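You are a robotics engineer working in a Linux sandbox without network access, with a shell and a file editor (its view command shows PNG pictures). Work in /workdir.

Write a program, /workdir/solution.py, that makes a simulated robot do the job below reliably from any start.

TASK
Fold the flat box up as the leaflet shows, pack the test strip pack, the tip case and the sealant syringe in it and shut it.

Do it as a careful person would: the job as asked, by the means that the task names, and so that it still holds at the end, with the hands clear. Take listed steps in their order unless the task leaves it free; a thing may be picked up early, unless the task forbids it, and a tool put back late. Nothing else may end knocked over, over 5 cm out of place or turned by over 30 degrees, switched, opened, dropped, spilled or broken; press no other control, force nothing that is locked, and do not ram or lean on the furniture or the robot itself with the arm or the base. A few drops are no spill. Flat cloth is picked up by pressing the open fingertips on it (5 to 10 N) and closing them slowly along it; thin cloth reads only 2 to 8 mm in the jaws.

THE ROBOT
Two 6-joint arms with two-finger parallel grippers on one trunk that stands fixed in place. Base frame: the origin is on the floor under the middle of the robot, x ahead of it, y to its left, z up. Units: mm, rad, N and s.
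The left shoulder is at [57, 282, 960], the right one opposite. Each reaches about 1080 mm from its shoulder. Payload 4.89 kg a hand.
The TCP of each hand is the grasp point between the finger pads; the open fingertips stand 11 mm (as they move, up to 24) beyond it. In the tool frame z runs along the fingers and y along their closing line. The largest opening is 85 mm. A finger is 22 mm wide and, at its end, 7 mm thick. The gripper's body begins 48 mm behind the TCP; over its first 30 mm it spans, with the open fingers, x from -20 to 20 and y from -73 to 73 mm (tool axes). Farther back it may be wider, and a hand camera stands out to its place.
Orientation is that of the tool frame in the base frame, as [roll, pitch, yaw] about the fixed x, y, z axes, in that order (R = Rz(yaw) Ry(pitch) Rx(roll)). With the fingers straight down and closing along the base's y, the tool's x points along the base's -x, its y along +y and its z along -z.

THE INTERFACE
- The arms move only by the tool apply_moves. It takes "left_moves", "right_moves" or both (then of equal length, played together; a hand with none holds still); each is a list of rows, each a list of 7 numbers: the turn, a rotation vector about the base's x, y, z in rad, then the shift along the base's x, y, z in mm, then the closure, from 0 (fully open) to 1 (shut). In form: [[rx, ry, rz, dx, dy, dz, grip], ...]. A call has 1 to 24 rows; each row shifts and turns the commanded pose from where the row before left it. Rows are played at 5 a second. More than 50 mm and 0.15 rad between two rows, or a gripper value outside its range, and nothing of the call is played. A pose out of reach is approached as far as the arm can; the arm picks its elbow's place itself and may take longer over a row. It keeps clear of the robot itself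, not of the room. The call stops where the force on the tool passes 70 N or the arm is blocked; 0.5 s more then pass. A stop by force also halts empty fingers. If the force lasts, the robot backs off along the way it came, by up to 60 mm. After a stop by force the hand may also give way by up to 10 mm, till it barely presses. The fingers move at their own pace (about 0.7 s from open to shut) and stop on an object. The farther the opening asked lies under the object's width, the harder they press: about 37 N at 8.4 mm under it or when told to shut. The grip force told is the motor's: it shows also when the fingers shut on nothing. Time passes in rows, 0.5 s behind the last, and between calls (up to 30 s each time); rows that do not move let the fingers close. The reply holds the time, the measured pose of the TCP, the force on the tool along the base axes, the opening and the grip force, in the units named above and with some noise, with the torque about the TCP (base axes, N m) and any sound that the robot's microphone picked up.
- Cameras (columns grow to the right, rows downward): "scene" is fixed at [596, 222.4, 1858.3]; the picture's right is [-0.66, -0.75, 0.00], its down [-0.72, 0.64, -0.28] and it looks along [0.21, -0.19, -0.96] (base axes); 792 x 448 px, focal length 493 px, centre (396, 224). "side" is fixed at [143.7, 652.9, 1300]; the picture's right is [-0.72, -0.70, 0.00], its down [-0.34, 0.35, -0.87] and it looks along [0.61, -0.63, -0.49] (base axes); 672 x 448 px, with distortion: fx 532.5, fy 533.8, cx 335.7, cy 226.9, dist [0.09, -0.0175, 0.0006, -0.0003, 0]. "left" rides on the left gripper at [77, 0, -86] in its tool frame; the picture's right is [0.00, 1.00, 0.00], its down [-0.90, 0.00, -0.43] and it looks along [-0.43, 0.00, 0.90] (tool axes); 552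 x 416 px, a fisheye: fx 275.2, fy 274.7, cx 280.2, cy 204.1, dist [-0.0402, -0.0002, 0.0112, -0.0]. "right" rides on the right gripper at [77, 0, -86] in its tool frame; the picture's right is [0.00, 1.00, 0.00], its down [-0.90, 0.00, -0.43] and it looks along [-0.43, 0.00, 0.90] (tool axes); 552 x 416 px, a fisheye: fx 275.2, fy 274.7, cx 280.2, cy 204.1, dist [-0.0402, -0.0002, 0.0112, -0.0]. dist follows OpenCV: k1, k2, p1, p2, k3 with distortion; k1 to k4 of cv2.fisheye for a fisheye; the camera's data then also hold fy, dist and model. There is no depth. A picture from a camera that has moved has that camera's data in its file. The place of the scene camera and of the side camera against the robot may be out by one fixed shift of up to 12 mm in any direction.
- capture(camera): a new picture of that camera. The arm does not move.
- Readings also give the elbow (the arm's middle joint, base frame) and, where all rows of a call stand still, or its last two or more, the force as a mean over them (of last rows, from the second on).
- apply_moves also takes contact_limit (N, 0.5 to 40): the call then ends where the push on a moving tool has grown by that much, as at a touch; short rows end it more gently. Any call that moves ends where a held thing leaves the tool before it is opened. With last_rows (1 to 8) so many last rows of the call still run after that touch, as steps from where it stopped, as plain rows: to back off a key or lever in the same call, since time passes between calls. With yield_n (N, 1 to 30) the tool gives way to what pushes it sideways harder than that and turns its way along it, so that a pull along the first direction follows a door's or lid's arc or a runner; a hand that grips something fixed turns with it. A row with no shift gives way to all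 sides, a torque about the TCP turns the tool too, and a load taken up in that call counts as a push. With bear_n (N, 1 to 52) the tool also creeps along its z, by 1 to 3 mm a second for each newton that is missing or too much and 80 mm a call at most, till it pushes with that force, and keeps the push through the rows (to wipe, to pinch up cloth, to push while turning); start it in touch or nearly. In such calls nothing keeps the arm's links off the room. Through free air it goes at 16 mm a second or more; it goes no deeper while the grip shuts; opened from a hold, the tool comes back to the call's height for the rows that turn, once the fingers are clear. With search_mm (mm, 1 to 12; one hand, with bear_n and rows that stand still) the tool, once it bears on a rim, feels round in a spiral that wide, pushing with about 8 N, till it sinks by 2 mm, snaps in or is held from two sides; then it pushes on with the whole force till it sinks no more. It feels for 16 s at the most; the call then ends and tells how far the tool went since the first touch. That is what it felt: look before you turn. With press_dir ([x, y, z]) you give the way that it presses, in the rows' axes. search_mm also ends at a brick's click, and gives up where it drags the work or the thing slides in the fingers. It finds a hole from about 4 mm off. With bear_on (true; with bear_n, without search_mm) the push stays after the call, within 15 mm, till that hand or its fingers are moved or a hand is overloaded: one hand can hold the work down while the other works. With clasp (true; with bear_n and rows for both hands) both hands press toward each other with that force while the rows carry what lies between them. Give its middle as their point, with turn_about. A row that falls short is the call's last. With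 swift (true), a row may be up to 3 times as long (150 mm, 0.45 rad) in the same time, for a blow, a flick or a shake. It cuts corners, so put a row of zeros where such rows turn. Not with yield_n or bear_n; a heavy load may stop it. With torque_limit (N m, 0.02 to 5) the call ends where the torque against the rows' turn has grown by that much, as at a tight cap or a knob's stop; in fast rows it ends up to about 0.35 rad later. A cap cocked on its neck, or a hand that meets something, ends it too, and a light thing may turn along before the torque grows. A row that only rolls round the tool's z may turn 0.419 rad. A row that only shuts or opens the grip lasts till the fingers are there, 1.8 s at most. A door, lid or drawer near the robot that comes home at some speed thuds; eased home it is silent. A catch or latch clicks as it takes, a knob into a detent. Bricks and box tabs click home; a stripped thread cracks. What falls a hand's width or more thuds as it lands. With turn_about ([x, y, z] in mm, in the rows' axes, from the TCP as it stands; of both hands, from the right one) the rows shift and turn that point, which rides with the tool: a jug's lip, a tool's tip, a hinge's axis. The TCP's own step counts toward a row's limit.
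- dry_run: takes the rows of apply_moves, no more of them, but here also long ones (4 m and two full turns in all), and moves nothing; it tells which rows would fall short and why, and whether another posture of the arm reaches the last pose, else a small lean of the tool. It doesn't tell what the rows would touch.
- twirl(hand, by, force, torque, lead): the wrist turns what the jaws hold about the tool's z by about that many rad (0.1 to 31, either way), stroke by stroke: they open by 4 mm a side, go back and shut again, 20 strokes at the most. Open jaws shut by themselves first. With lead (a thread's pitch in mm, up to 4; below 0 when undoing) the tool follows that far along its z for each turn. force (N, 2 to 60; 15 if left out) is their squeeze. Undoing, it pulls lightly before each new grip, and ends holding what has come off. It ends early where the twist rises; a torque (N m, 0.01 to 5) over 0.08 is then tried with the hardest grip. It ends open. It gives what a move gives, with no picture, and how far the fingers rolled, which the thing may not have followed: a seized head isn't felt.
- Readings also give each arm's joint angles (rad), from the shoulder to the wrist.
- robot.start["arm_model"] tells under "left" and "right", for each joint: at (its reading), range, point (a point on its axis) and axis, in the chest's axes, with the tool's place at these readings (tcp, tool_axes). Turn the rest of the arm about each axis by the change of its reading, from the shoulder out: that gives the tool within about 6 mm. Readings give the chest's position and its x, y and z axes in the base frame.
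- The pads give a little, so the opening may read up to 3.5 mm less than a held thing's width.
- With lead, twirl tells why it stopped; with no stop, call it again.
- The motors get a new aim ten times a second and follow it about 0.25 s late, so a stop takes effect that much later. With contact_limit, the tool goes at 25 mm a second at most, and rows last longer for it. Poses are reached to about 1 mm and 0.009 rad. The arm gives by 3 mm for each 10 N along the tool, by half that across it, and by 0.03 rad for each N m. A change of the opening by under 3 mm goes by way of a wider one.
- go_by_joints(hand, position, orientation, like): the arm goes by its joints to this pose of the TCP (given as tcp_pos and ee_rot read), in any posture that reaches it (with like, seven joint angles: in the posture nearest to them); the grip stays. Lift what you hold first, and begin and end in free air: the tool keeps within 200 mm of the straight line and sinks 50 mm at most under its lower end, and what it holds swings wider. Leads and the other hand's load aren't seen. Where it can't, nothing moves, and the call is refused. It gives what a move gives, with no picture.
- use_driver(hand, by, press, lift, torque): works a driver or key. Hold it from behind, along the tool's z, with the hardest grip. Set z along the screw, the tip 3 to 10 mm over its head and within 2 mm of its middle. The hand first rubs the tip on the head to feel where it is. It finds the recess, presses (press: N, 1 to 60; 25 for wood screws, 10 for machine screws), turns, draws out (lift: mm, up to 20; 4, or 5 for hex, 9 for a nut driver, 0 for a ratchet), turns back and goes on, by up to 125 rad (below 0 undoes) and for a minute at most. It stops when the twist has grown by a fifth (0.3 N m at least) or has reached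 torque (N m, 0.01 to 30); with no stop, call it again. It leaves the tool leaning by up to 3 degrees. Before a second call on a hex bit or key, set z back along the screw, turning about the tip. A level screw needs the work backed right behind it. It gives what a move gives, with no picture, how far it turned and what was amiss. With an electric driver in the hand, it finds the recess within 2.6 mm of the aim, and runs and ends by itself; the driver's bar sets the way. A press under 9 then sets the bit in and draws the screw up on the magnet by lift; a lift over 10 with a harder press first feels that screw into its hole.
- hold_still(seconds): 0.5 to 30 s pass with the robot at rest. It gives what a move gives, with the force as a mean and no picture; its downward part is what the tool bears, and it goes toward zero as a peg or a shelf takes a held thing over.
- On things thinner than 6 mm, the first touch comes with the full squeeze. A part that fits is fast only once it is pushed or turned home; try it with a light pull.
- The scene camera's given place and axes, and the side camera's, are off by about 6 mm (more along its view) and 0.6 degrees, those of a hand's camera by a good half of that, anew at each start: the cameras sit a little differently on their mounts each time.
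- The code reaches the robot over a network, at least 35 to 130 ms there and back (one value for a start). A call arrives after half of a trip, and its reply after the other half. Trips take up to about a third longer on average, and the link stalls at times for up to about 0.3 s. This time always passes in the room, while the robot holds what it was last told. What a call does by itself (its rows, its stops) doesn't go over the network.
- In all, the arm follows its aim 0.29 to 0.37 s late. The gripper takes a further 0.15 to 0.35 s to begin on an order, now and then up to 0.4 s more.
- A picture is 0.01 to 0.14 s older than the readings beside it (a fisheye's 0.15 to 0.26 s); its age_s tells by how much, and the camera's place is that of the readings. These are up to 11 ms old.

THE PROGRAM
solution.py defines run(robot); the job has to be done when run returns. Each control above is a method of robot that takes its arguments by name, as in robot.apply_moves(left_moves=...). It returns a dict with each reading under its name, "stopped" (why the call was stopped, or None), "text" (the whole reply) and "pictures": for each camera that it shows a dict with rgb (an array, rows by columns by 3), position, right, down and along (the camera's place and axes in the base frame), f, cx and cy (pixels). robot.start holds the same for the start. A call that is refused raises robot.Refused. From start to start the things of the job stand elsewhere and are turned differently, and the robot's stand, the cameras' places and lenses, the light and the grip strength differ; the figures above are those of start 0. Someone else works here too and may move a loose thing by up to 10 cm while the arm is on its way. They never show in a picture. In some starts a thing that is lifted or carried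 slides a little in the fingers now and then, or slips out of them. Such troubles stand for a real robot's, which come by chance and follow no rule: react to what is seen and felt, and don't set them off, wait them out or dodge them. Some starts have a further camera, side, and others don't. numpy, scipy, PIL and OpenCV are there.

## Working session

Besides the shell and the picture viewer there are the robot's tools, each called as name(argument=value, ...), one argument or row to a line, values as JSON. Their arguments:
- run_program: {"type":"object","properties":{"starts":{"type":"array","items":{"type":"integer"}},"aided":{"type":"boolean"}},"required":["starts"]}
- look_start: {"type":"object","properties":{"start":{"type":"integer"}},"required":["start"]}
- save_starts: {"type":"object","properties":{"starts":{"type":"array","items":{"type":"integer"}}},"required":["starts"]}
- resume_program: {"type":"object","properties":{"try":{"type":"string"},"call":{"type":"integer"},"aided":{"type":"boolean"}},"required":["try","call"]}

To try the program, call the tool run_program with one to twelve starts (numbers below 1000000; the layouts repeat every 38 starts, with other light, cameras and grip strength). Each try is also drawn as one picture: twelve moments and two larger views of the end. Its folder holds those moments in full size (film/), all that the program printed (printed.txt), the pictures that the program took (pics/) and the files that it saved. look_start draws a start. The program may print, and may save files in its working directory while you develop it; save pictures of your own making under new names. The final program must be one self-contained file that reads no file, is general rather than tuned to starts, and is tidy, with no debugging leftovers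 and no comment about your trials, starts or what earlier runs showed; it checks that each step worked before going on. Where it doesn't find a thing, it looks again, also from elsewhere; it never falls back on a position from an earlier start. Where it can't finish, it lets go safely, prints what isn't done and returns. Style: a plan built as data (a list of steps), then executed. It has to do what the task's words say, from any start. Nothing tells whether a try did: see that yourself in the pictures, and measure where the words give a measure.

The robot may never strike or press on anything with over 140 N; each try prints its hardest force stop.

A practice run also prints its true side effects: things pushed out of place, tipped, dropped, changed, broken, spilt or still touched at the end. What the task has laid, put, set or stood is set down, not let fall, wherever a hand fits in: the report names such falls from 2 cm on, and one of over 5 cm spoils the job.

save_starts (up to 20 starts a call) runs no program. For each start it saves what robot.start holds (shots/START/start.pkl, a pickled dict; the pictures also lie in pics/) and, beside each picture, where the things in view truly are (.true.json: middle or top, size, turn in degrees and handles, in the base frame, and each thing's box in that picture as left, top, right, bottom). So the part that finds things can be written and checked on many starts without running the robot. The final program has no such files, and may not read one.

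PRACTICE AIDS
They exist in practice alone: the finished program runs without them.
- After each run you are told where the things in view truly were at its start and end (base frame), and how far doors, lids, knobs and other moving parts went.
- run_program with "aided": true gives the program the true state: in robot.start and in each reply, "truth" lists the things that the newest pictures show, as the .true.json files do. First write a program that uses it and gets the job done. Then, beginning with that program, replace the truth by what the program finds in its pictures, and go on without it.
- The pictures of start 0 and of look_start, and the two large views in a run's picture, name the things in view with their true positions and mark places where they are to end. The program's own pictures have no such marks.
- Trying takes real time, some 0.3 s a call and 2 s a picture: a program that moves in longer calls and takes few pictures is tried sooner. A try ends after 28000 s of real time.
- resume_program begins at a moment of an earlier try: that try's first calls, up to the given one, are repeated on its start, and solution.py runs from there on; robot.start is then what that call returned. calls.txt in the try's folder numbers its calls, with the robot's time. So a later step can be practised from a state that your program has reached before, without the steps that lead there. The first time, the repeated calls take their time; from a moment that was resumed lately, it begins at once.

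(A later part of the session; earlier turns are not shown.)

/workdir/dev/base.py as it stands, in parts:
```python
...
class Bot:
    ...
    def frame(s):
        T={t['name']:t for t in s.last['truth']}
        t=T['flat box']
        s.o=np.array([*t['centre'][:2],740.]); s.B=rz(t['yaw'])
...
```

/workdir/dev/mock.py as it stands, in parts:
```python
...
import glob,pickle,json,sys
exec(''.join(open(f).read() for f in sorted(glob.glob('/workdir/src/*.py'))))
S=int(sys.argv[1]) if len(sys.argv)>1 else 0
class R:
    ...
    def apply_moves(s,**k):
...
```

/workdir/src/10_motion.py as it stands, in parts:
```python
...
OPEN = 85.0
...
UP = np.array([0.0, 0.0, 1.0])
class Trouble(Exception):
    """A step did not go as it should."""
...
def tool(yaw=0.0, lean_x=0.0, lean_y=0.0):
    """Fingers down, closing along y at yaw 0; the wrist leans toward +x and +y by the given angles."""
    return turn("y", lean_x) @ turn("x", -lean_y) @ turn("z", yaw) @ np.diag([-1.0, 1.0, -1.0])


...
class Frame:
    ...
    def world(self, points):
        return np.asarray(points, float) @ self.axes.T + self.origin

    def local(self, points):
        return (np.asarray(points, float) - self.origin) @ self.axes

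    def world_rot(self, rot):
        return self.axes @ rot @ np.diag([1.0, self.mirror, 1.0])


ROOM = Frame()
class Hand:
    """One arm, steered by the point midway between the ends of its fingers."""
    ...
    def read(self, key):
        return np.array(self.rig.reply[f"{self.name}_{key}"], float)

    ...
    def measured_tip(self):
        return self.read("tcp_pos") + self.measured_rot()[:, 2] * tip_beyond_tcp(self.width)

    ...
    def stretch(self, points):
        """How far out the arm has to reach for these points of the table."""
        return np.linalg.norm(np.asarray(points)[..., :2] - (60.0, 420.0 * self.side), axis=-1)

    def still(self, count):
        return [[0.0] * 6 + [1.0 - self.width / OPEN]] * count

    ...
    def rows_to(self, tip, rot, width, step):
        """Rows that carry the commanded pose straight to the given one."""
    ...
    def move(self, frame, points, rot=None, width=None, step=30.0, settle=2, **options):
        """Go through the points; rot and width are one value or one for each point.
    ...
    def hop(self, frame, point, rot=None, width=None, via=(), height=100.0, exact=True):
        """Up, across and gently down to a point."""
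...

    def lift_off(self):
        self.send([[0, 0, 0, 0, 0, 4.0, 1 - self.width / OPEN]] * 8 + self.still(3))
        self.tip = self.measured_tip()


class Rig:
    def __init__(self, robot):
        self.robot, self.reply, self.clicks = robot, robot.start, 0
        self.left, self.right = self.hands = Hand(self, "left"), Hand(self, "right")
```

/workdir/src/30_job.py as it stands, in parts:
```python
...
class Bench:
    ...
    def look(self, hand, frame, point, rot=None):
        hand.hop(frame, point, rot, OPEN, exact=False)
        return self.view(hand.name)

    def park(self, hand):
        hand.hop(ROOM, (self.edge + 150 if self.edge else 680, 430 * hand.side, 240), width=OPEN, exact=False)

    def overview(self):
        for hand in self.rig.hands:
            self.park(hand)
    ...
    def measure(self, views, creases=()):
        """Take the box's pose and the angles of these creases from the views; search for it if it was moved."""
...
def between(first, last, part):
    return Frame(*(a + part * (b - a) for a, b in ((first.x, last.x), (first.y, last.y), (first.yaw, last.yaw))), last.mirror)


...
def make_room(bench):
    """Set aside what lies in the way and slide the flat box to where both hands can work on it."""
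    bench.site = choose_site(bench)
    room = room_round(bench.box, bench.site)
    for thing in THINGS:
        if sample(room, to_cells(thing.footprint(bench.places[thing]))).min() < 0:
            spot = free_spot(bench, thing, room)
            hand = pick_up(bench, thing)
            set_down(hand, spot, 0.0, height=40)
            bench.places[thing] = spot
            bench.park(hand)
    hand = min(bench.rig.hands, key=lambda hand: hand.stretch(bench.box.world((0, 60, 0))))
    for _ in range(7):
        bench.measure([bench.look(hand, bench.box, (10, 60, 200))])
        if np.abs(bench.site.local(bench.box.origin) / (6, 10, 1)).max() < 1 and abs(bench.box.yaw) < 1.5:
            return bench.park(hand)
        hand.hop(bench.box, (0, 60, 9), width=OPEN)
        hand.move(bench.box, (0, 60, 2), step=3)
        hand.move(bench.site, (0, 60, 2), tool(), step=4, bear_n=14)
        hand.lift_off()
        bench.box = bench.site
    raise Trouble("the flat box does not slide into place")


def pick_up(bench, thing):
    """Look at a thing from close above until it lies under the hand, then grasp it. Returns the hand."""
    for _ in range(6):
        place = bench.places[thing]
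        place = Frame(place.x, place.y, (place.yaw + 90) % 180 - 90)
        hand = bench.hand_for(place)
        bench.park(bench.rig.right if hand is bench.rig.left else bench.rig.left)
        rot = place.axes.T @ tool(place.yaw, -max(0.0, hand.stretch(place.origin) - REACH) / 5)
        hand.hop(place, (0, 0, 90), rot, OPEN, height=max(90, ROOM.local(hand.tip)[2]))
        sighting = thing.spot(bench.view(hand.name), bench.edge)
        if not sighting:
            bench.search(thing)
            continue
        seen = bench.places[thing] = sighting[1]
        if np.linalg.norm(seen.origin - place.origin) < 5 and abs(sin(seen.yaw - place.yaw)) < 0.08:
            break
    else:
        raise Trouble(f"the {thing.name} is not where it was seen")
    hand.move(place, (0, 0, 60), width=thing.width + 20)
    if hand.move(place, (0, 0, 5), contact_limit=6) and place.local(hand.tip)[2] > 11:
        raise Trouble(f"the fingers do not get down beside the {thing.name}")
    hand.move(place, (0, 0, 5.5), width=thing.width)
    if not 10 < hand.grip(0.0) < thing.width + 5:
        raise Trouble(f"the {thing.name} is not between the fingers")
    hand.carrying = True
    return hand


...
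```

run_program(
  starts=[0],
  aided=true,
)

```text
start 0: the program ran to its end; ended at 173 s after 87 calls; force stops 0; side effects: none; picture: runs/035_start0/film.png
truly, at the start (base frame, mm): flat box middle [811.0, -83.0, 741.0], turned 23.0 degrees; test strip pack middle [710.0, 434.0, 749.0], turned -3.0 degrees; flat box inside top [810.0, -81.0, 743.0], turned 23.0 degrees; tip case middle [921.0, -321.0, 750.0], turned 173.0 degrees; sealant syringe middle [808.0, -438.0, 750.0], turned -47.0 degrees; flat box lid flap middle [677.0, 226.0, 741.0], turned to 0.0 degrees (shut 90.0, open 0.0); flat box right lid wing middle [821.0, 175.0, 741.0], turned to 0.0 degrees (shut 90.0, open 0.0); flat box lid middle [720.0, 128.0, 741.0], turned to 0.0 degrees (shut 90.0, open 0.0); flat box left lid wing middle [616.0, 86.0, 741.0], turned to 0.0 degrees (shut 90.0, open 0.0); flat box back wall middle [764.0, 25.0, 741.0], turned to -0.0 degrees (shut 90.0, open 0.0); flat box right back ear middle [877.0, 73.0, 741.0], turned to 0.0 degrees (shut 90.0, open 0.0); flat box left front ear middle [745.0, -239.0, 741.0], turned to -0.0 degrees (shut 90.0, open 0.0); flat box left side middle [699.0, -131.0, 741.0], turned to 0.0 degrees (shut 90.0, open 0.0); flat box left back ear middle [653.0, -24.0, 741.0], turned to 0.0 degrees (shut 90.0, open 0.0); flat box right side middle [923.0, -34.0, 741.0], turned to 0.0 degrees (shut 90.0, open 0.0)
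truly, at the end (base frame, mm): flat box middle [737.0, -78.0, 741.0], turned 13.0 degrees; test strip pack middle [710.0, 434.0, 749.0], turned -3.0 degrees; flat box inside top [737.0, -77.0, 743.0], turned 13.0 degrees; tip case middle [921.0, -321.0, 750.0], turned 173.0 degrees; sealant syringe middle [808.0, -438.0, 750.0], turned -47.0 degrees; flat box inner wall middle [777.0, -248.0, 742.0], turned to 0.0 degrees (shut 90.0, open 0.0); flat box lid flap middle [660.0, 250.0, 741.0], turned to -0.0 degrees (shut 90.0, open 0.0); flat box wall top middle [770.0, -220.0, 742.0], turned to 0.0 degrees (shut 90.0, open 0.0); flat box left front ear middle [645.0, -220.0, 742.0], turned to -0.0 degrees (shut 90.0, open 0.0); flat box front wall middle [764.0, -192.0, 742.0], turned to 0.1 degrees (shut 90.0, open 0.0); flat box right lid wing middle [793.0, 174.0, 742.0], turned to 0.3 degrees (shut 90.0, open 0.0); flat box lid middle [685.0, 145.0, 741.0], turned to -0.0 degrees (shut 90.0, open 0.0); flat box right front ear middle [883.0, -165.0, 742.0], turned to -0.0 degrees (shut 90.0, open 0.0); flat box left side middle [618.0, -106.0, 742.0], turned to 0.2 degrees (shut 90.0, open 0.0); flat box left lid wing middle [575.0, 123.0, 742.0], turned to 0.2 degrees (shut 90.0, open 0.0); flat box right back ear middle [829.0, 63.0, 742.0], turned to 0.4 degrees (shut 90.0, open 0.0)
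truly, parts that move: flat box lid flap turns from 90 (shut) to 0 (open) degrees: 0 at the start, 0 to 0 on the way, -0 at the end; flat box right lid wing turns from 90 (shut) to 0 (open) degrees: 0 at the start, 0 to 0.3 on the way, 0.3 at the end; flat box lid turns from 90 (shut) to 0 (open) degrees: 0 at the start, 0 to 0 on the way, -0 at the end; flat box left lid wing turns from 90 (shut) to 0 (open) degrees: 0 at the start, 0 to 0.2 on the way, 0.2 at the end; flat box back wall turns from 90 (shut) to 0 (open) degrees: -0 at the start, -0 to -0 on the way, 0 at the end; flat box right back ear turns from 90 (shut) to 0 (open) degrees: 0 at the start, 0 to 0.4 on the way, 0.4 at the end; flat box left front ear turns from 90 (shut) to 0 (open) degrees: -0 at the start, -0 to -0 on the way, -0 at the end; flat box left side turns from 90 (shut) to 0 (open) degrees: 0 at the start, 0 to 0.3 on the way, 0.2 at the end
make room for folding: the flat box does not slide into place
Not done: make room for folding; fold up the back ears; fold up the front ears; fold up the sides; lift the front wall; roll the front wall over into its slots; fold up the lid's wings and flap; fold up the back wall; pack the test strip pack; pack the tip case; pack the sealant syringe; shut the lid
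```

```bash
cd /workdir && W=260 dev/sm 035
```

```text
== /workdir/runs/035_start0 15:57
STEP 0 find the flat box and the things call 0 edge None
FIT#6 807.7 -84.8 22.1 q0.69  true (811, -83, 741, 23, 0)
FIT#22 810.3 -82.1 23.2 q0.97  [ 2.6 -1.4 -4.1 -0.  -0.1 -0.1] [ 0.2  3.7  2.4  0.  -0.5 -0.1] true (811, -83, 741, 23, 0)
STEP 1 make room for folding call 22 edge 604.5
FIT#24 810.7 -82.9 23.2 q0.99  true (811, -83, 741, 23, 0)
#30 62s r -56,95,2 F -0,-1,4 w86 box=(756,-82,741,17,0) !! stopped in row 5 (right hand): the held thing left the tool; the commanded pose is now the measured one
FIT#33 738.7 -86.9 5.7 q0.12  true (756, -82, 741, 17, 0)
FIT#33 756.0 -81.9 17.2 q0.97  true (756, -82, 741, 17, 0)
#39 79s r -15,70,3 F 0,0,0 w85 box=(743,-80,741,15,0) !! stopped in row 5 (right hand): the held thing left the tool; the commanded pose is now the measured one
FIT#42 728.1 -84.4 3.7 q0.16  true (743, -80, 741, 15, 0)
FIT#42 743.2 -79.7 14.7 q0.97  true (743, -80, 741, 15, 0)
#48 96s r -5,62,3 F -0,0,1 w85 !! stopped in row 5 (right hand): the held thing left the tool; the commanded pose is now the measured one
FIT#51 728.7 -82.4 4.1 q0.16  true (742, -79, 741, 14, 0)
FIT#51 741.7 -79.4 14.2 q0.97  true (742, -79, 741, 14, 0)
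#56 111s r -4,63,4 F -0,-1,1 w85 !! stopped in row 5 (right hand): the held thing left the tool; the commanded pose is now the measured one
FIT#59 728.2 -82.1 4.2 q0.16  true (740, -79, 741, 14, 0)
FIT#59 739.5 -78.9 13.7 q0.98  true (740, -79, 741, 14, 0)
#64 127s r -4,61,5 F 0,0,-1 w85 !! stopped in row 5 (right hand): the held thing left the tool; the commanded pose is now the measured one
FIT#67 727.3 -82.1 4.0 q0.16  true (739, -79, 741, 14, 0)
FIT#67 738.7 -78.6 13.5 q0.98  true (739, -79, 741, 14, 0)
#72 142s r -2,60,3 F -0,0,0 w85 box=(738,-78,741,13,0) !! stopped in row 4 (right hand): the held thing left the tool; the commanded pose is now the measured one
FIT#75 729.5 -80.1 5.8 q0.19  true (738, -78, 741, 13, 0)
FIT#75 737.8 -78.4 13.3 q0.97  true (738, -78, 741, 13, 0)
#80 158s r -1,60,4 F 1,-0,1 w85 !! stopped in row 5 (right hand): the held thing left the tool; the commanded pose is now the measured one
PRINT make room for folding: the flat box does not slide into place
PRINT Not done: make room for folding; fold up the back ears; fold up the front ears; fold up the sides; lift the front wall; roll the front wall over into its slots; fold up the lid's wings and flap; fold up the back wall; pack the test strip pack; pack the t
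```

```bash
cd /workdir && sed -n '29,48p' runs/035_start0/log.txt | cut -c1-120; grep -l "bear_n=14" runs/*/solution.py | head; for r in $(grep -l "bear_n=14" runs/01*/solution.py|head -1); do grep -B2 -A2 "bear_n=14" $r; head -12 $(dirname $r)/log.txt | cut -c1-150; done
```

```text
#24 cap right 
FIT#24 810.7 -82.9 23.2 q0.99  true (811, -83, 741, 23, 0)
#25 48s r -1,60,100 F -0,0,-0 w85 
#26 53s r -1,58,10 F 0,1,1 w85 
#27 54s r 0,60,8 F 1,-0,-1 w85 
#28 56s r 1,61,3 F 0,1,2 w85 
#29 60s r -52,93,-2 F 3,-2,13 w88 box=(758,-82,741,17,0) 
#30 62s r -56,95,2 F -0,-1,4 w86 box=(756,-82,741,17,0) !! stopped in row 5 (right hand): the held thing left the tool; 
#31 64s r -0,62,198 F -0,-0,0 w85 
#32 65s r 10,60,198 F 0,0,-0 w85 
#33 cap right 
FIT#33 738.7 -86.9 5.7 q0.12  true (756, -82, 741, 17, 0)
FIT#33 756.0 -81.9 17.2 q0.97  true (756, -82, 741, 17, 0)
#34 67s r 1,59,99 F -0,-0,2 w85 
#35 72s r 0,60,8 F 0,-1,0 w85 
#36 73s r -0,60,9 F 1,-1,0 w85 
#37 75s r -0,61,3 F -0,1,2 w85 
#38 77s r -12,68,1 F 2,-2,14 w87 box=(744,-80,741,15,0) 
#39 79s r -15,70,3 F 0,0,0 w85 box=(743,-80,741,15,0) !! stopped in row 5 (right hand): the held thing left the tool; th
#40 81s r -2,61,200 F 1,0,-0 w85 
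runs/012_start2/solution.py
runs/013_start2/solution.py
runs/034_start0/solution.py
runs/035_start0/solution.py
    j.hold(F,0,20,14)
    to=Frame(590,-60,0)
    F.move(to,(0,20,2.5),tool(),step=8,bear_n=14)
    j.unhold(F); F.resync(); true_box(j)
    j.hold(F,0,-60)
#1 2s r -39,-333,157 F -0,-0,1 w85 
#2 4s l -37,403,161 F 0,0,0 w85 
#4 6s r -1,21,111 F -0,0,0 w85 
#5 9s r -0,19,7 F -0,-0,1 w85 
#6 10s r -0,20,3 F 0,-0,2 w85 
#7 12s r -0,20,2 F -4,-2,16 w86 
#8 14s r -0,20,2 F 2,1,14 w86 
#9 19s r -127,82,-1 F 3,-2,12 w88 box=(614,-89,741,-3,0) pack=(616,329,749,-71,0) LBE=1 
#10 22s r -128,81,25 F 0,-0,0 w85 box=(613,-89,741,-3,0) 
#11 23s r -25,47,109 F -0,-1,-0 w85 
#12 25s r 0,-59,108 F -0,-1,-0 w85 
#13 27s r -1,-59,6 F 0,0,1 w85 
```

```bash
cd /workdir && cat > dev/ed.py <<'E'
import glob
def rep(a,b,n=1):
    fs=[f for f in sorted(glob.glob('/workdir/src/*.py')) if a in open(f).read()]
    assert fs,('missing',a[:70])
    assert n==0 or sum(open(f).read().count(a) for f in fs)==n,('count',a[:70])
    for f in fs:
        s=open(f).read(); open(f,'w').write(s.replace(a,b))
def cut(a,z,b):
    "replace from a up to (not including) z"
    fs=[f for f in sorted(glob.glob('/workdir/src/*.py')) if a in open(f).read()]
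    assert len(fs)==1,(fs,a)
    s=open(fs[0]).read(); assert s.count(a)==1,a; i=s.index(a); j=s.index(z,i) if z else len(s)
    open(fs[0],'w').write(s[:i]+b+s[j:])
E
python3 - <<'E'
exec(open('/workdir/dev/ed.py').read())
cut("    def lift_off(self):","class Rig",'''    def lift_off(self, shift=(0, 0, 30)):
        self.move(ROOM, ROOM.local(self.tip) + shift, step=5, settle=3)
        self.tip = self.measured_tip()


''')
rep('''Hand(self, "left"), Hand(self, "right")
''','''Hand(self, "left"), Hand(self, "right")

    def move_both(self, ways):
        """Take each hand along its own points, a row for each, in step with the other."""
        rows = {f"{hand.name}_moves": [hand.rows_to(point, hand.rot, hand.width, 50)[0] for point in way] + hand.still(3)
                for hand, way in ways.items()}
        for first in range(0, len(rows["left_moves"]), 24):
            self.reply = self.robot.apply_moves(**{key: part[first:first + 24] for key, part in rows.items()})
            if self.reply["stopped"]:
                raise Trouble(f"the arms {self.reply['stopped']}")
''')
cut("    hand = min(bench.rig.hands, key=lambda hand: hand.stretch(bench.box.world","def pick_up",'''    slide_to_site(bench)


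def slide_to_site(bench):
    """Each hand presses a fingertip on one end of the flat box, and both draw it along."""
    ends = {bench.front: (0, -70, 0), bench.rear: (0, 210, 0)}
    for _ in range(5):
        bench.measure([bench.look(bench.front, bench.box, (10, 20, 200))])
        if np.abs(bench.site.local(bench.box.origin) / (5, 10, 1)).max() < 1 and abs(bench.box.yaw) < 1.2:
            return
        for hand, end in ends.items():
            hand.hop(bench.box, end + UP * 9, width=0)
            hand.move(bench.box, end - UP * 2, step=3)
        count = max(np.linalg.norm(bench.site.world(end) - bench.box.world(end)) for end in ends.values()) / 5
        frames = [between(bench.box, bench.site, part) for part in np.linspace(0, 1, 3 + int(count))]
        bench.rig.move_both({hand: [frame.world(end - UP * 2) for frame in frames] for hand, end in ends.items()})
        for hand in ends:
            hand.lift_off()
        bench.box = bench.site
        bench.park(bench.rear)
    raise Trouble("the flat box does not slide into place")


''')
rep('''    def park(self, hand):
        hand.hop(ROOM, (self.edge + 150 if self.edge else 680, 430 * hand.side, 240), width=OPEN, exact=False)
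''','''    def park(self, hand):
        point = (self.edge + 150 if self.edge else 680, 430 * hand.side, 240)
        if np.linalg.norm(ROOM.world(point) - hand.tip) > 10:
            hand.hop(ROOM, point, width=OPEN, exact=False)
''')
E
python3 dev/mock.py 0 | tail -1; sed -i 's/|CRASH|!!}" $d\/log.txt/|CRASH|!!}" $d\/log.txt | grep -v "w8[0-9].*left the tool"/' dev/sm; X='TRIES=1' dev/mk
```

```text
shut the lid 534 1232 866
```

run_program(
  starts=[0],
  aided=true,
)

```text
start 0: the program ran to its end; ended at 246 s after 101 calls; force stops 0; side effects: none; picture: runs/036_start0/film.png
truly, at the start (base frame, mm): flat box middle [811.0, -83.0, 741.0], turned 23.0 degrees; test strip pack middle [710.0, 434.0, 749.0], turned -3.0 degrees; flat box inside top [810.0, -81.0, 743.0], turned 23.0 degrees; tip case middle [921.0, -321.0, 750.0], turned 173.0 degrees; sealant syringe middle [808.0, -438.0, 750.0], turned -47.0 degrees; flat box lid flap middle [677.0, 226.0, 741.0], turned to 0.0 degrees (shut 90.0, open 0.0); flat box right lid wing middle [821.0, 175.0, 741.0], turned to 0.0 degrees (shut 90.0, open 0.0); flat box lid middle [720.0, 128.0, 741.0], turned to 0.0 degrees (shut 90.0, open 0.0); flat box left lid wing middle [616.0, 86.0, 741.0], turned to 0.0 degrees (shut 90.0, open 0.0); flat box back wall middle [764.0, 25.0, 741.0], turned to -0.0 degrees (shut 90.0, open 0.0); flat box right back ear middle [877.0, 73.0, 741.0], turned to 0.0 degrees (shut 90.0, open 0.0); flat box left front ear middle [745.0, -239.0, 741.0], turned to -0.0 degrees (shut 90.0, open 0.0); flat box left side middle [699.0, -131.0, 741.0], turned to 0.0 degrees (shut 90.0, open 0.0); flat box left back ear middle [653.0, -24.0, 741.0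], turned to 0.0 degrees (shut 90.0, open 0.0); flat box right side middle [923.0, -34.0, 741.0], turned to 0.0 degrees (shut 90.0, open 0.0)
truly, at the end (base frame, mm): flat box middle [774.0, -74.0, 742.0], turned 14.0 degrees; test strip pack middle [710.0, 434.0, 749.0], turned -3.0 degrees; flat box inside top [774.0, -72.0, 743.0], turned 14.0 degrees; tip case middle [921.0, -321.0, 750.0], turned 173.0 degrees; sealant syringe middle [808.0, -438.0, 750.0], turned -47.0 degrees; flat box lid flap middle [692.0, 253.0, 742.0], turned to 0.0 degrees (shut 90.0, open 0.0); flat box inner wall middle [817.0, -243.0, 742.0], turned to -0.0 degrees (shut 90.0, open 0.0); flat box wall top middle [810.0, -215.0, 742.0], turned to -0.0 degrees (shut 90.0, open 0.0); flat box left front ear middle [685.0, -217.0, 742.0], turned to 0.0 degrees (shut 90.0, open 0.0); flat box front wall middle [803.0, -187.0, 742.0], turned to 0.0 degrees (shut 90.0, open 0.0); flat box right lid wing middle [826.0, 179.0, 742.0], turned to 0.1 degrees (shut 90.0, open 0.0); flat box lid middle [718.0, 149.0, 741.0], turned to 0.0 degrees (shut 90.0, open 0.0); flat box right front ear middle [921.0, -158.0, 742.0], turned to 0.0 degrees (shut 90.0, open 0.0); flat box left lid wing middle [609.0, 125.0, 742.0], turned to 0.1 degrees (shut 90.0, open 0.0); flat box left side middle [656.0, -103.0, 742.0], turned to 0.0 degrees (shut 90.0, open 0.0)
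truly, parts that move: flat box lid flap turns from 90 (shut) to 0 (open) degrees: 0 at the start, 0 to 0.1 on the way, 0 at the end; flat box right lid wing turns from 90 (shut) to 0 (open) degrees: 0 at the start, 0 to 0.1 on the way, 0.1 at the end; flat box lid turns from 90 (shut) to 0 (open) degrees: 0 at the start, 0 to 0 on the way, 0 at the end; flat box left lid wing turns from 90 (shut) to 0 (open) degrees: 0 at the start, 0 to 0.1 on the way, 0.1 at the end; flat box back wall turns from 90 (shut) to 0 (open) degrees: -0 at the start, -0 to -0 on the way, -0 at the end; flat box right back ear turns from 90 (shut) to 0 (open) degrees: 0 at the start, 0 to 0 on the way, 0 at the end; flat box left front ear turns from 90 (shut) to 0 (open) degrees: -0 at the start, -0 to -0 on the way, 0 at the end; flat box left side turns from 90 (shut) to 0 (open) degrees: 0 at the start, 0 to 0 on the way, 0 at the end
make room for folding: the flat box does not slide into place
Not done: make room for folding; fold up the back ears; fold up the front ears; fold up the sides; lift the front wall; roll the front wall over into its slots; fold up the lid's wings and flap; fold up the back wall; pack the test strip pack; pack the tip case; pack the sealant syringe; shut the lid
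```

```bash
cd /workdir && W=200 dev/sm 036
```

```text
== /workdir/runs/036_start0 16:01
STEP 0 find the flat box and the things call 0 edge None
FIT#6 807.7 -84.8 22.1 q0.69  true (811, -83, 741, 23, 0)
FIT#22 810.3 -82.1 23.2 q0.97  [ 2.7 -1.4 -4.1 -0.  -0.1 -0.1] [ 0.5  3.4  2.4  0.1 -0.5 -0.1] true (811, -83, 741, 23, 0)
STEP 1 make room for folding call 22 edge 604.5
FIT#24 810.6 -82.3 23.2 q0.99  true (811, -83, 741, 23, 0)
FIT#41 724.5 -88.2 1.8 q0.14  true (789, -77, 742, 18, 0)
FIT#41 788.4 -77.5 18.1 q1.00  true (789, -77, 742, 18, 0)
FIT#55 734.0 -84.4 4.4 q0.14  true (780, -75, 742, 16, 0)
FIT#55 779.5 -75.6 15.8 q0.99  true (780, -75, 742, 16, 0)
FIT#69 756.1 -78.7 9.8 q0.32  true (776, -74, 742, 15, 0)
FIT#69 775.4 -74.6 14.6 q0.99  true (776, -74, 742, 15, 0)
FIT#83 752.2 -78.1 8.6 q0.27  true (775, -74, 742, 14, 0)
FIT#83 774.6 -73.4 14.2 q1.00  true (775, -74, 742, 14, 0)
PRINT make room for folding: the flat box does not slide into place
PRINT Not done: make room for folding; fold up the back ears; fold up the front ears; fold up the sides; lift the front wall; roll the front wall over into its slots; fold up the lid's wings and flap;
```

```bash
cd /workdir && sed -n '31,60p' runs/036_start0/log.txt | cut -c1-120
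```

```text
#25 48s r 1,-70,101 F -0,0,-0 w0 
#26 53s r 0,-70,9 F 0,1,-0 w0 
#27 55s r 0,-70,3 F -0,1,9 w0 
#28 58s l -2,210,100 F -0,0,0 w0 
#29 62s l -2,210,10 F 0,-0,0 w0 
#30 64s l 0,210,8 F -0,0,0 w0 
#31 65s l 0,210,9 F -1,-0,0 w0 
#32 67s l 1,210,3 F -2,1,10 w0 
#33 72s l 3,227,3 F -1,-3,9 w0 box=(790,-78,741,19,0) 
#33 72s r -97,-33,3 F 3,-2,9 w0 
#34 74s l 3,228,3 F -2,-3,9 w0 box=(789,-78,741,18,0) 
#34 74s r -105,-29,3 F 4,-4,9 w0 
#35 77s r -108,-28,29 F -0,-1,-0 w0 
#36 79s l 2,230,28 F -0,1,-0 w0 box=(789,-77,742,18,0) 
#37 81s l 0,210,240 F -0,-0,1 w0 
#38 84s l 32,510,241 F -0,1,-1 w85 
#39 86s r -0,-71,200 F -1,0,0 w0 
#40 88s r 10,20,199 F 1,-0,0 w85 
#41 cap right 
FIT#41 724.5 -88.2 1.8 q0.14  true (789, -77, 742, 18, 0)
FIT#41 788.4 -77.5 18.1 q1.00  true (789, -77, 742, 18, 0)
#42 90s r 1,-70,99 F 0,-0,0 w0 
#43 95s r 0,-70,8 F -0,0,0 w0 
#44 97s r 1,-70,3 F -4,-0,12 w0 box=(789,-77,741,18,0) 
#45 100s l -1,210,100 F 1,-1,0 w0 
#46 104s l -0,210,9 F -0,0,0 w0 
#47 106s l 1,210,3 F -3,1,11 w0 
#48 112s l 2,216,3 F -2,-2,9 w0 box=(780,-76,741,16,0) 
#48 112s r -81,-49,3 F 5,-1,12 w0 
#49 114s r -84,-48,27 F -0,-1,-0 w0 
```

```bash
cd /workdir && python3 - <<'E'
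exec(open('/workdir/dev/ed.py').read())
cut("    def move_both","        for first in range(0, len(rows[",'''    def move_both(self, frames, points):
        """Keep each hand on its point of a frame that moves on from row to row."""
        rows = {f"{hand.name}_moves": [hand.rows_to(frame.world(point), frame.world_rot(tool()), hand.width, 50)[0]
                                       for frame in frames] + hand.still(3) for hand, point in points.items()}
''')
rep('''{bench.front: (0, -70, 0), bench.rear: (0, 210, 0)}''','''{bench.front: (0, -40, -3), bench.rear: (0, 205, -3)}''')
rep('''            hand.hop(bench.box, end + UP * 9, width=0)
            hand.move(bench.box, end - UP * 2, step=3)
''','''            hand.hop(bench.box, end + UP * 12, width=OPEN)
            hand.move(bench.box, end, step=3)
''')
rep("bench.rig.move_both({hand: [frame.world(end - UP * 2) for frame in frames] for hand, end in ends.items()})","bench.rig.move_both(frames, ends)")
rep("Each hand presses a fingertip","Each hand presses its open fingertips")
E
python3 dev/mock.py 0 | tail -1; X='TRIES=1' dev/mk 036 1
```

```text
shut the lid 534 1231 866
/workdir/runs/036_start0 call 22
```

resume_program(
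  try="036_start0",
  call=22,
  aided=true,
)

```text
start 0: the program ran to its end; ended at 249 s after 90 calls; force stops 0; side effects: none; picture: runs/037_start0/film.png
truly, at the start (base frame, mm): flat box middle [811.0, -83.0, 741.0], turned 23.0 degrees; test strip pack middle [710.0, 434.0, 749.0], turned -3.0 degrees; flat box inside top [810.0, -81.0, 743.0], turned 23.0 degrees; tip case middle [921.0, -321.0, 750.0], turned 173.0 degrees; sealant syringe middle [808.0, -438.0, 750.0], turned -47.0 degrees; flat box lid flap middle [677.0, 226.0, 741.0], turned to 0.0 degrees (shut 90.0, open 0.0); flat box right lid wing middle [821.0, 175.0, 741.0], turned to 0.0 degrees (shut 90.0, open 0.0); flat box lid middle [720.0, 128.0, 741.0], turned to 0.0 degrees (shut 90.0, open 0.0); flat box left lid wing middle [616.0, 86.0, 741.0], turned to 0.0 degrees (shut 90.0, open 0.0); flat box back wall middle [764.0, 25.0, 741.0], turned to -0.0 degrees (shut 90.0, open 0.0); flat box right back ear middle [877.0, 73.0, 741.0], turned to 0.0 degrees (shut 90.0, open 0.0); flat box left front ear middle [745.0, -239.0, 741.0], turned to -0.0 degrees (shut 90.0, open 0.0); flat box left side middle [699.0, -131.0, 741.0], turned to 0.0 degrees (shut 90.0, open 0.0); flat box left back ear middle [653.0, -24.0, 741.0], turned to 0.0 degrees (shut 90.0, open 0.0); flat box right side middle [923.0, -34.0, 741.0], turned to 0.0 degrees (shut 90.0, open 0.0)
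truly, at the end (base frame, mm): flat box middle [740.0, -80.0, 742.0], turned 6.0 degrees; test strip pack middle [710.0, 434.0, 749.0], turned -3.0 degrees; flat box inside top [739.0, -78.0, 743.0], turned 6.0 degrees; tip case middle [921.0, -321.0, 750.0], turned 173.0 degrees; sealant syringe middle [808.0, -438.0, 750.0], turned -47.0 degrees; flat box inner wall middle [757.0, -253.0, 742.0], turned to -0.0 degrees (shut 90.0, open 0.0); flat box lid flap middle [706.0, 255.0, 742.0], turned to 0.1 degrees (shut 90.0, open 0.0); flat box wall top middle [754.0, -225.0, 742.0], turned to -0.0 degrees (shut 90.0, open 0.0); flat box front wall middle [751.0, -196.0, 742.0], turned to 0.0 degrees (shut 90.0, open 0.0); flat box left front ear middle [630.0, -209.0, 742.0], turned to 0.0 degrees (shut 90.0, open 0.0); flat box right front ear middle [873.0, -184.0, 742.0], turned to 0.0 degrees (shut 90.0, open 0.0); flat box right lid wing middle [828.0, 163.0, 742.0], turned to 0.1 degrees (shut 90.0, open 0.0); flat box lid middle [717.0, 148.0, 741.0], turned to 0.0 degrees (shut 90.0, open 0.0); flat box left lid wing middle [605.0, 140.0, 742.0], turned to 0.1 degrees (shut 90.0, open 0.0); flat box left side middle [618.0, -92.0, 742.0], turned to 0.0 degrees (shut 90.0, open 0.0)
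truly, parts that move: flat box lid flap turns from 90 (shut) to 0 (open) degrees: 0 at the start, 0 to 0.1 on the way, 0.1 at the end; flat box right lid wing turns from 90 (shut) to 0 (open) degrees: 0 at the start, 0 to 0.1 on the way, 0.1 at the end; flat box lid turns from 90 (shut) to 0 (open) degrees: 0 at the start, 0 to 0 on the way, 0 at the end; flat box left lid wing turns from 90 (shut) to 0 (open) degrees: 0 at the start, 0 to 0.2 on the way, 0.1 at the end; flat box back wall turns from 90 (shut) to 0 (open) degrees: -0 at the start, -0 to -0 on the way, -0 at the end; flat box right back ear turns from 90 (shut) to 0 (open) degrees: 0 at the start, 0 to 0 on the way, 0 at the end; flat box left front ear turns from 90 (shut) to 0 (open) degrees: -0 at the start, -0 to -0 on the way, 0 at the end; flat box left side turns from 90 (shut) to 0 (open) degrees: 0 at the start, 0 to 0 on the way, 0 at the end
make room for folding: the flat box does not slide into place
Not done: make room for folding; fold up the back ears; fold up the front ears; fold up the sides; lift the front wall; roll the front wall over into its slots; fold up the lid's wings and flap; fold up the back wall; pack the test strip pack; pack the tip case; pack the sealant syringe; shut the lid
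```

```bash
cd /workdir && W=200 dev/sm 037
```

```text
== /workdir/runs/037_start0 16:05
STEP 1 make room for folding call 22 edge 604.5
FIT#24 810.7 -83.0 23.1 q0.99  true (811, -83, 741, 23, 0)
FIT#42 746.9 -83.3 8.5 q0.29  true (771, -81, 741, 14, 0)
FIT#42 770.9 -80.6 14.1 q1.00  true (771, -81, 741, 14, 0)
FIT#59 755.0 -80.1 10.1 q0.85  true (755, -80, 742, 10, 0)
FIT#75 745.8 -80.4 7.5 q0.99  true (746, -80, 742, 8, 0)
FIT#92 741.1 -79.4 6.0 q0.99  true (741, -80, 742, 6, 0)
PRINT make room for folding: the flat box does not slide into place
PRINT Not done: make room for folding; fold up the back ears; fold up the front ears; fold up the sides; lift the front wall; roll the front wall over into its slots; fold up the lid's wings and flap;
```

```bash
cd /workdir && ls . src dev runs | head -120
```

```text
.:
__pycache__
dev
pics
runs
shots
solution.py
src
start0
view

dev:
base.py
cam.py
debug.py
ed.py
exp.py
last.py
lg
lib.py
mk
mock.py
old_fold.txt
sm
stats.py
t_close.txt
t_raise.txt
x.py

runs:
003_start0
004_start2
005_start2
006_start2
007_start2
008_start2
009_start2
010_start2
011_start2
012_start2
013_start2
014_start2
015_start2
016_start2
017_start2
018_start2
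019_start2
020_start2
021_start2
022_start2
023_start2
024_start2
025_start2
026_start2
027_start2
028_start2
029_start2
030_start2
031_start2
032_start2
033_start2
034_start0
035_start0
036_start0
037_start0

src:
00_head.py
10_motion.py
15_box.py
20_vision.py
30_job.py
40_fold.py
50_plan.py
```

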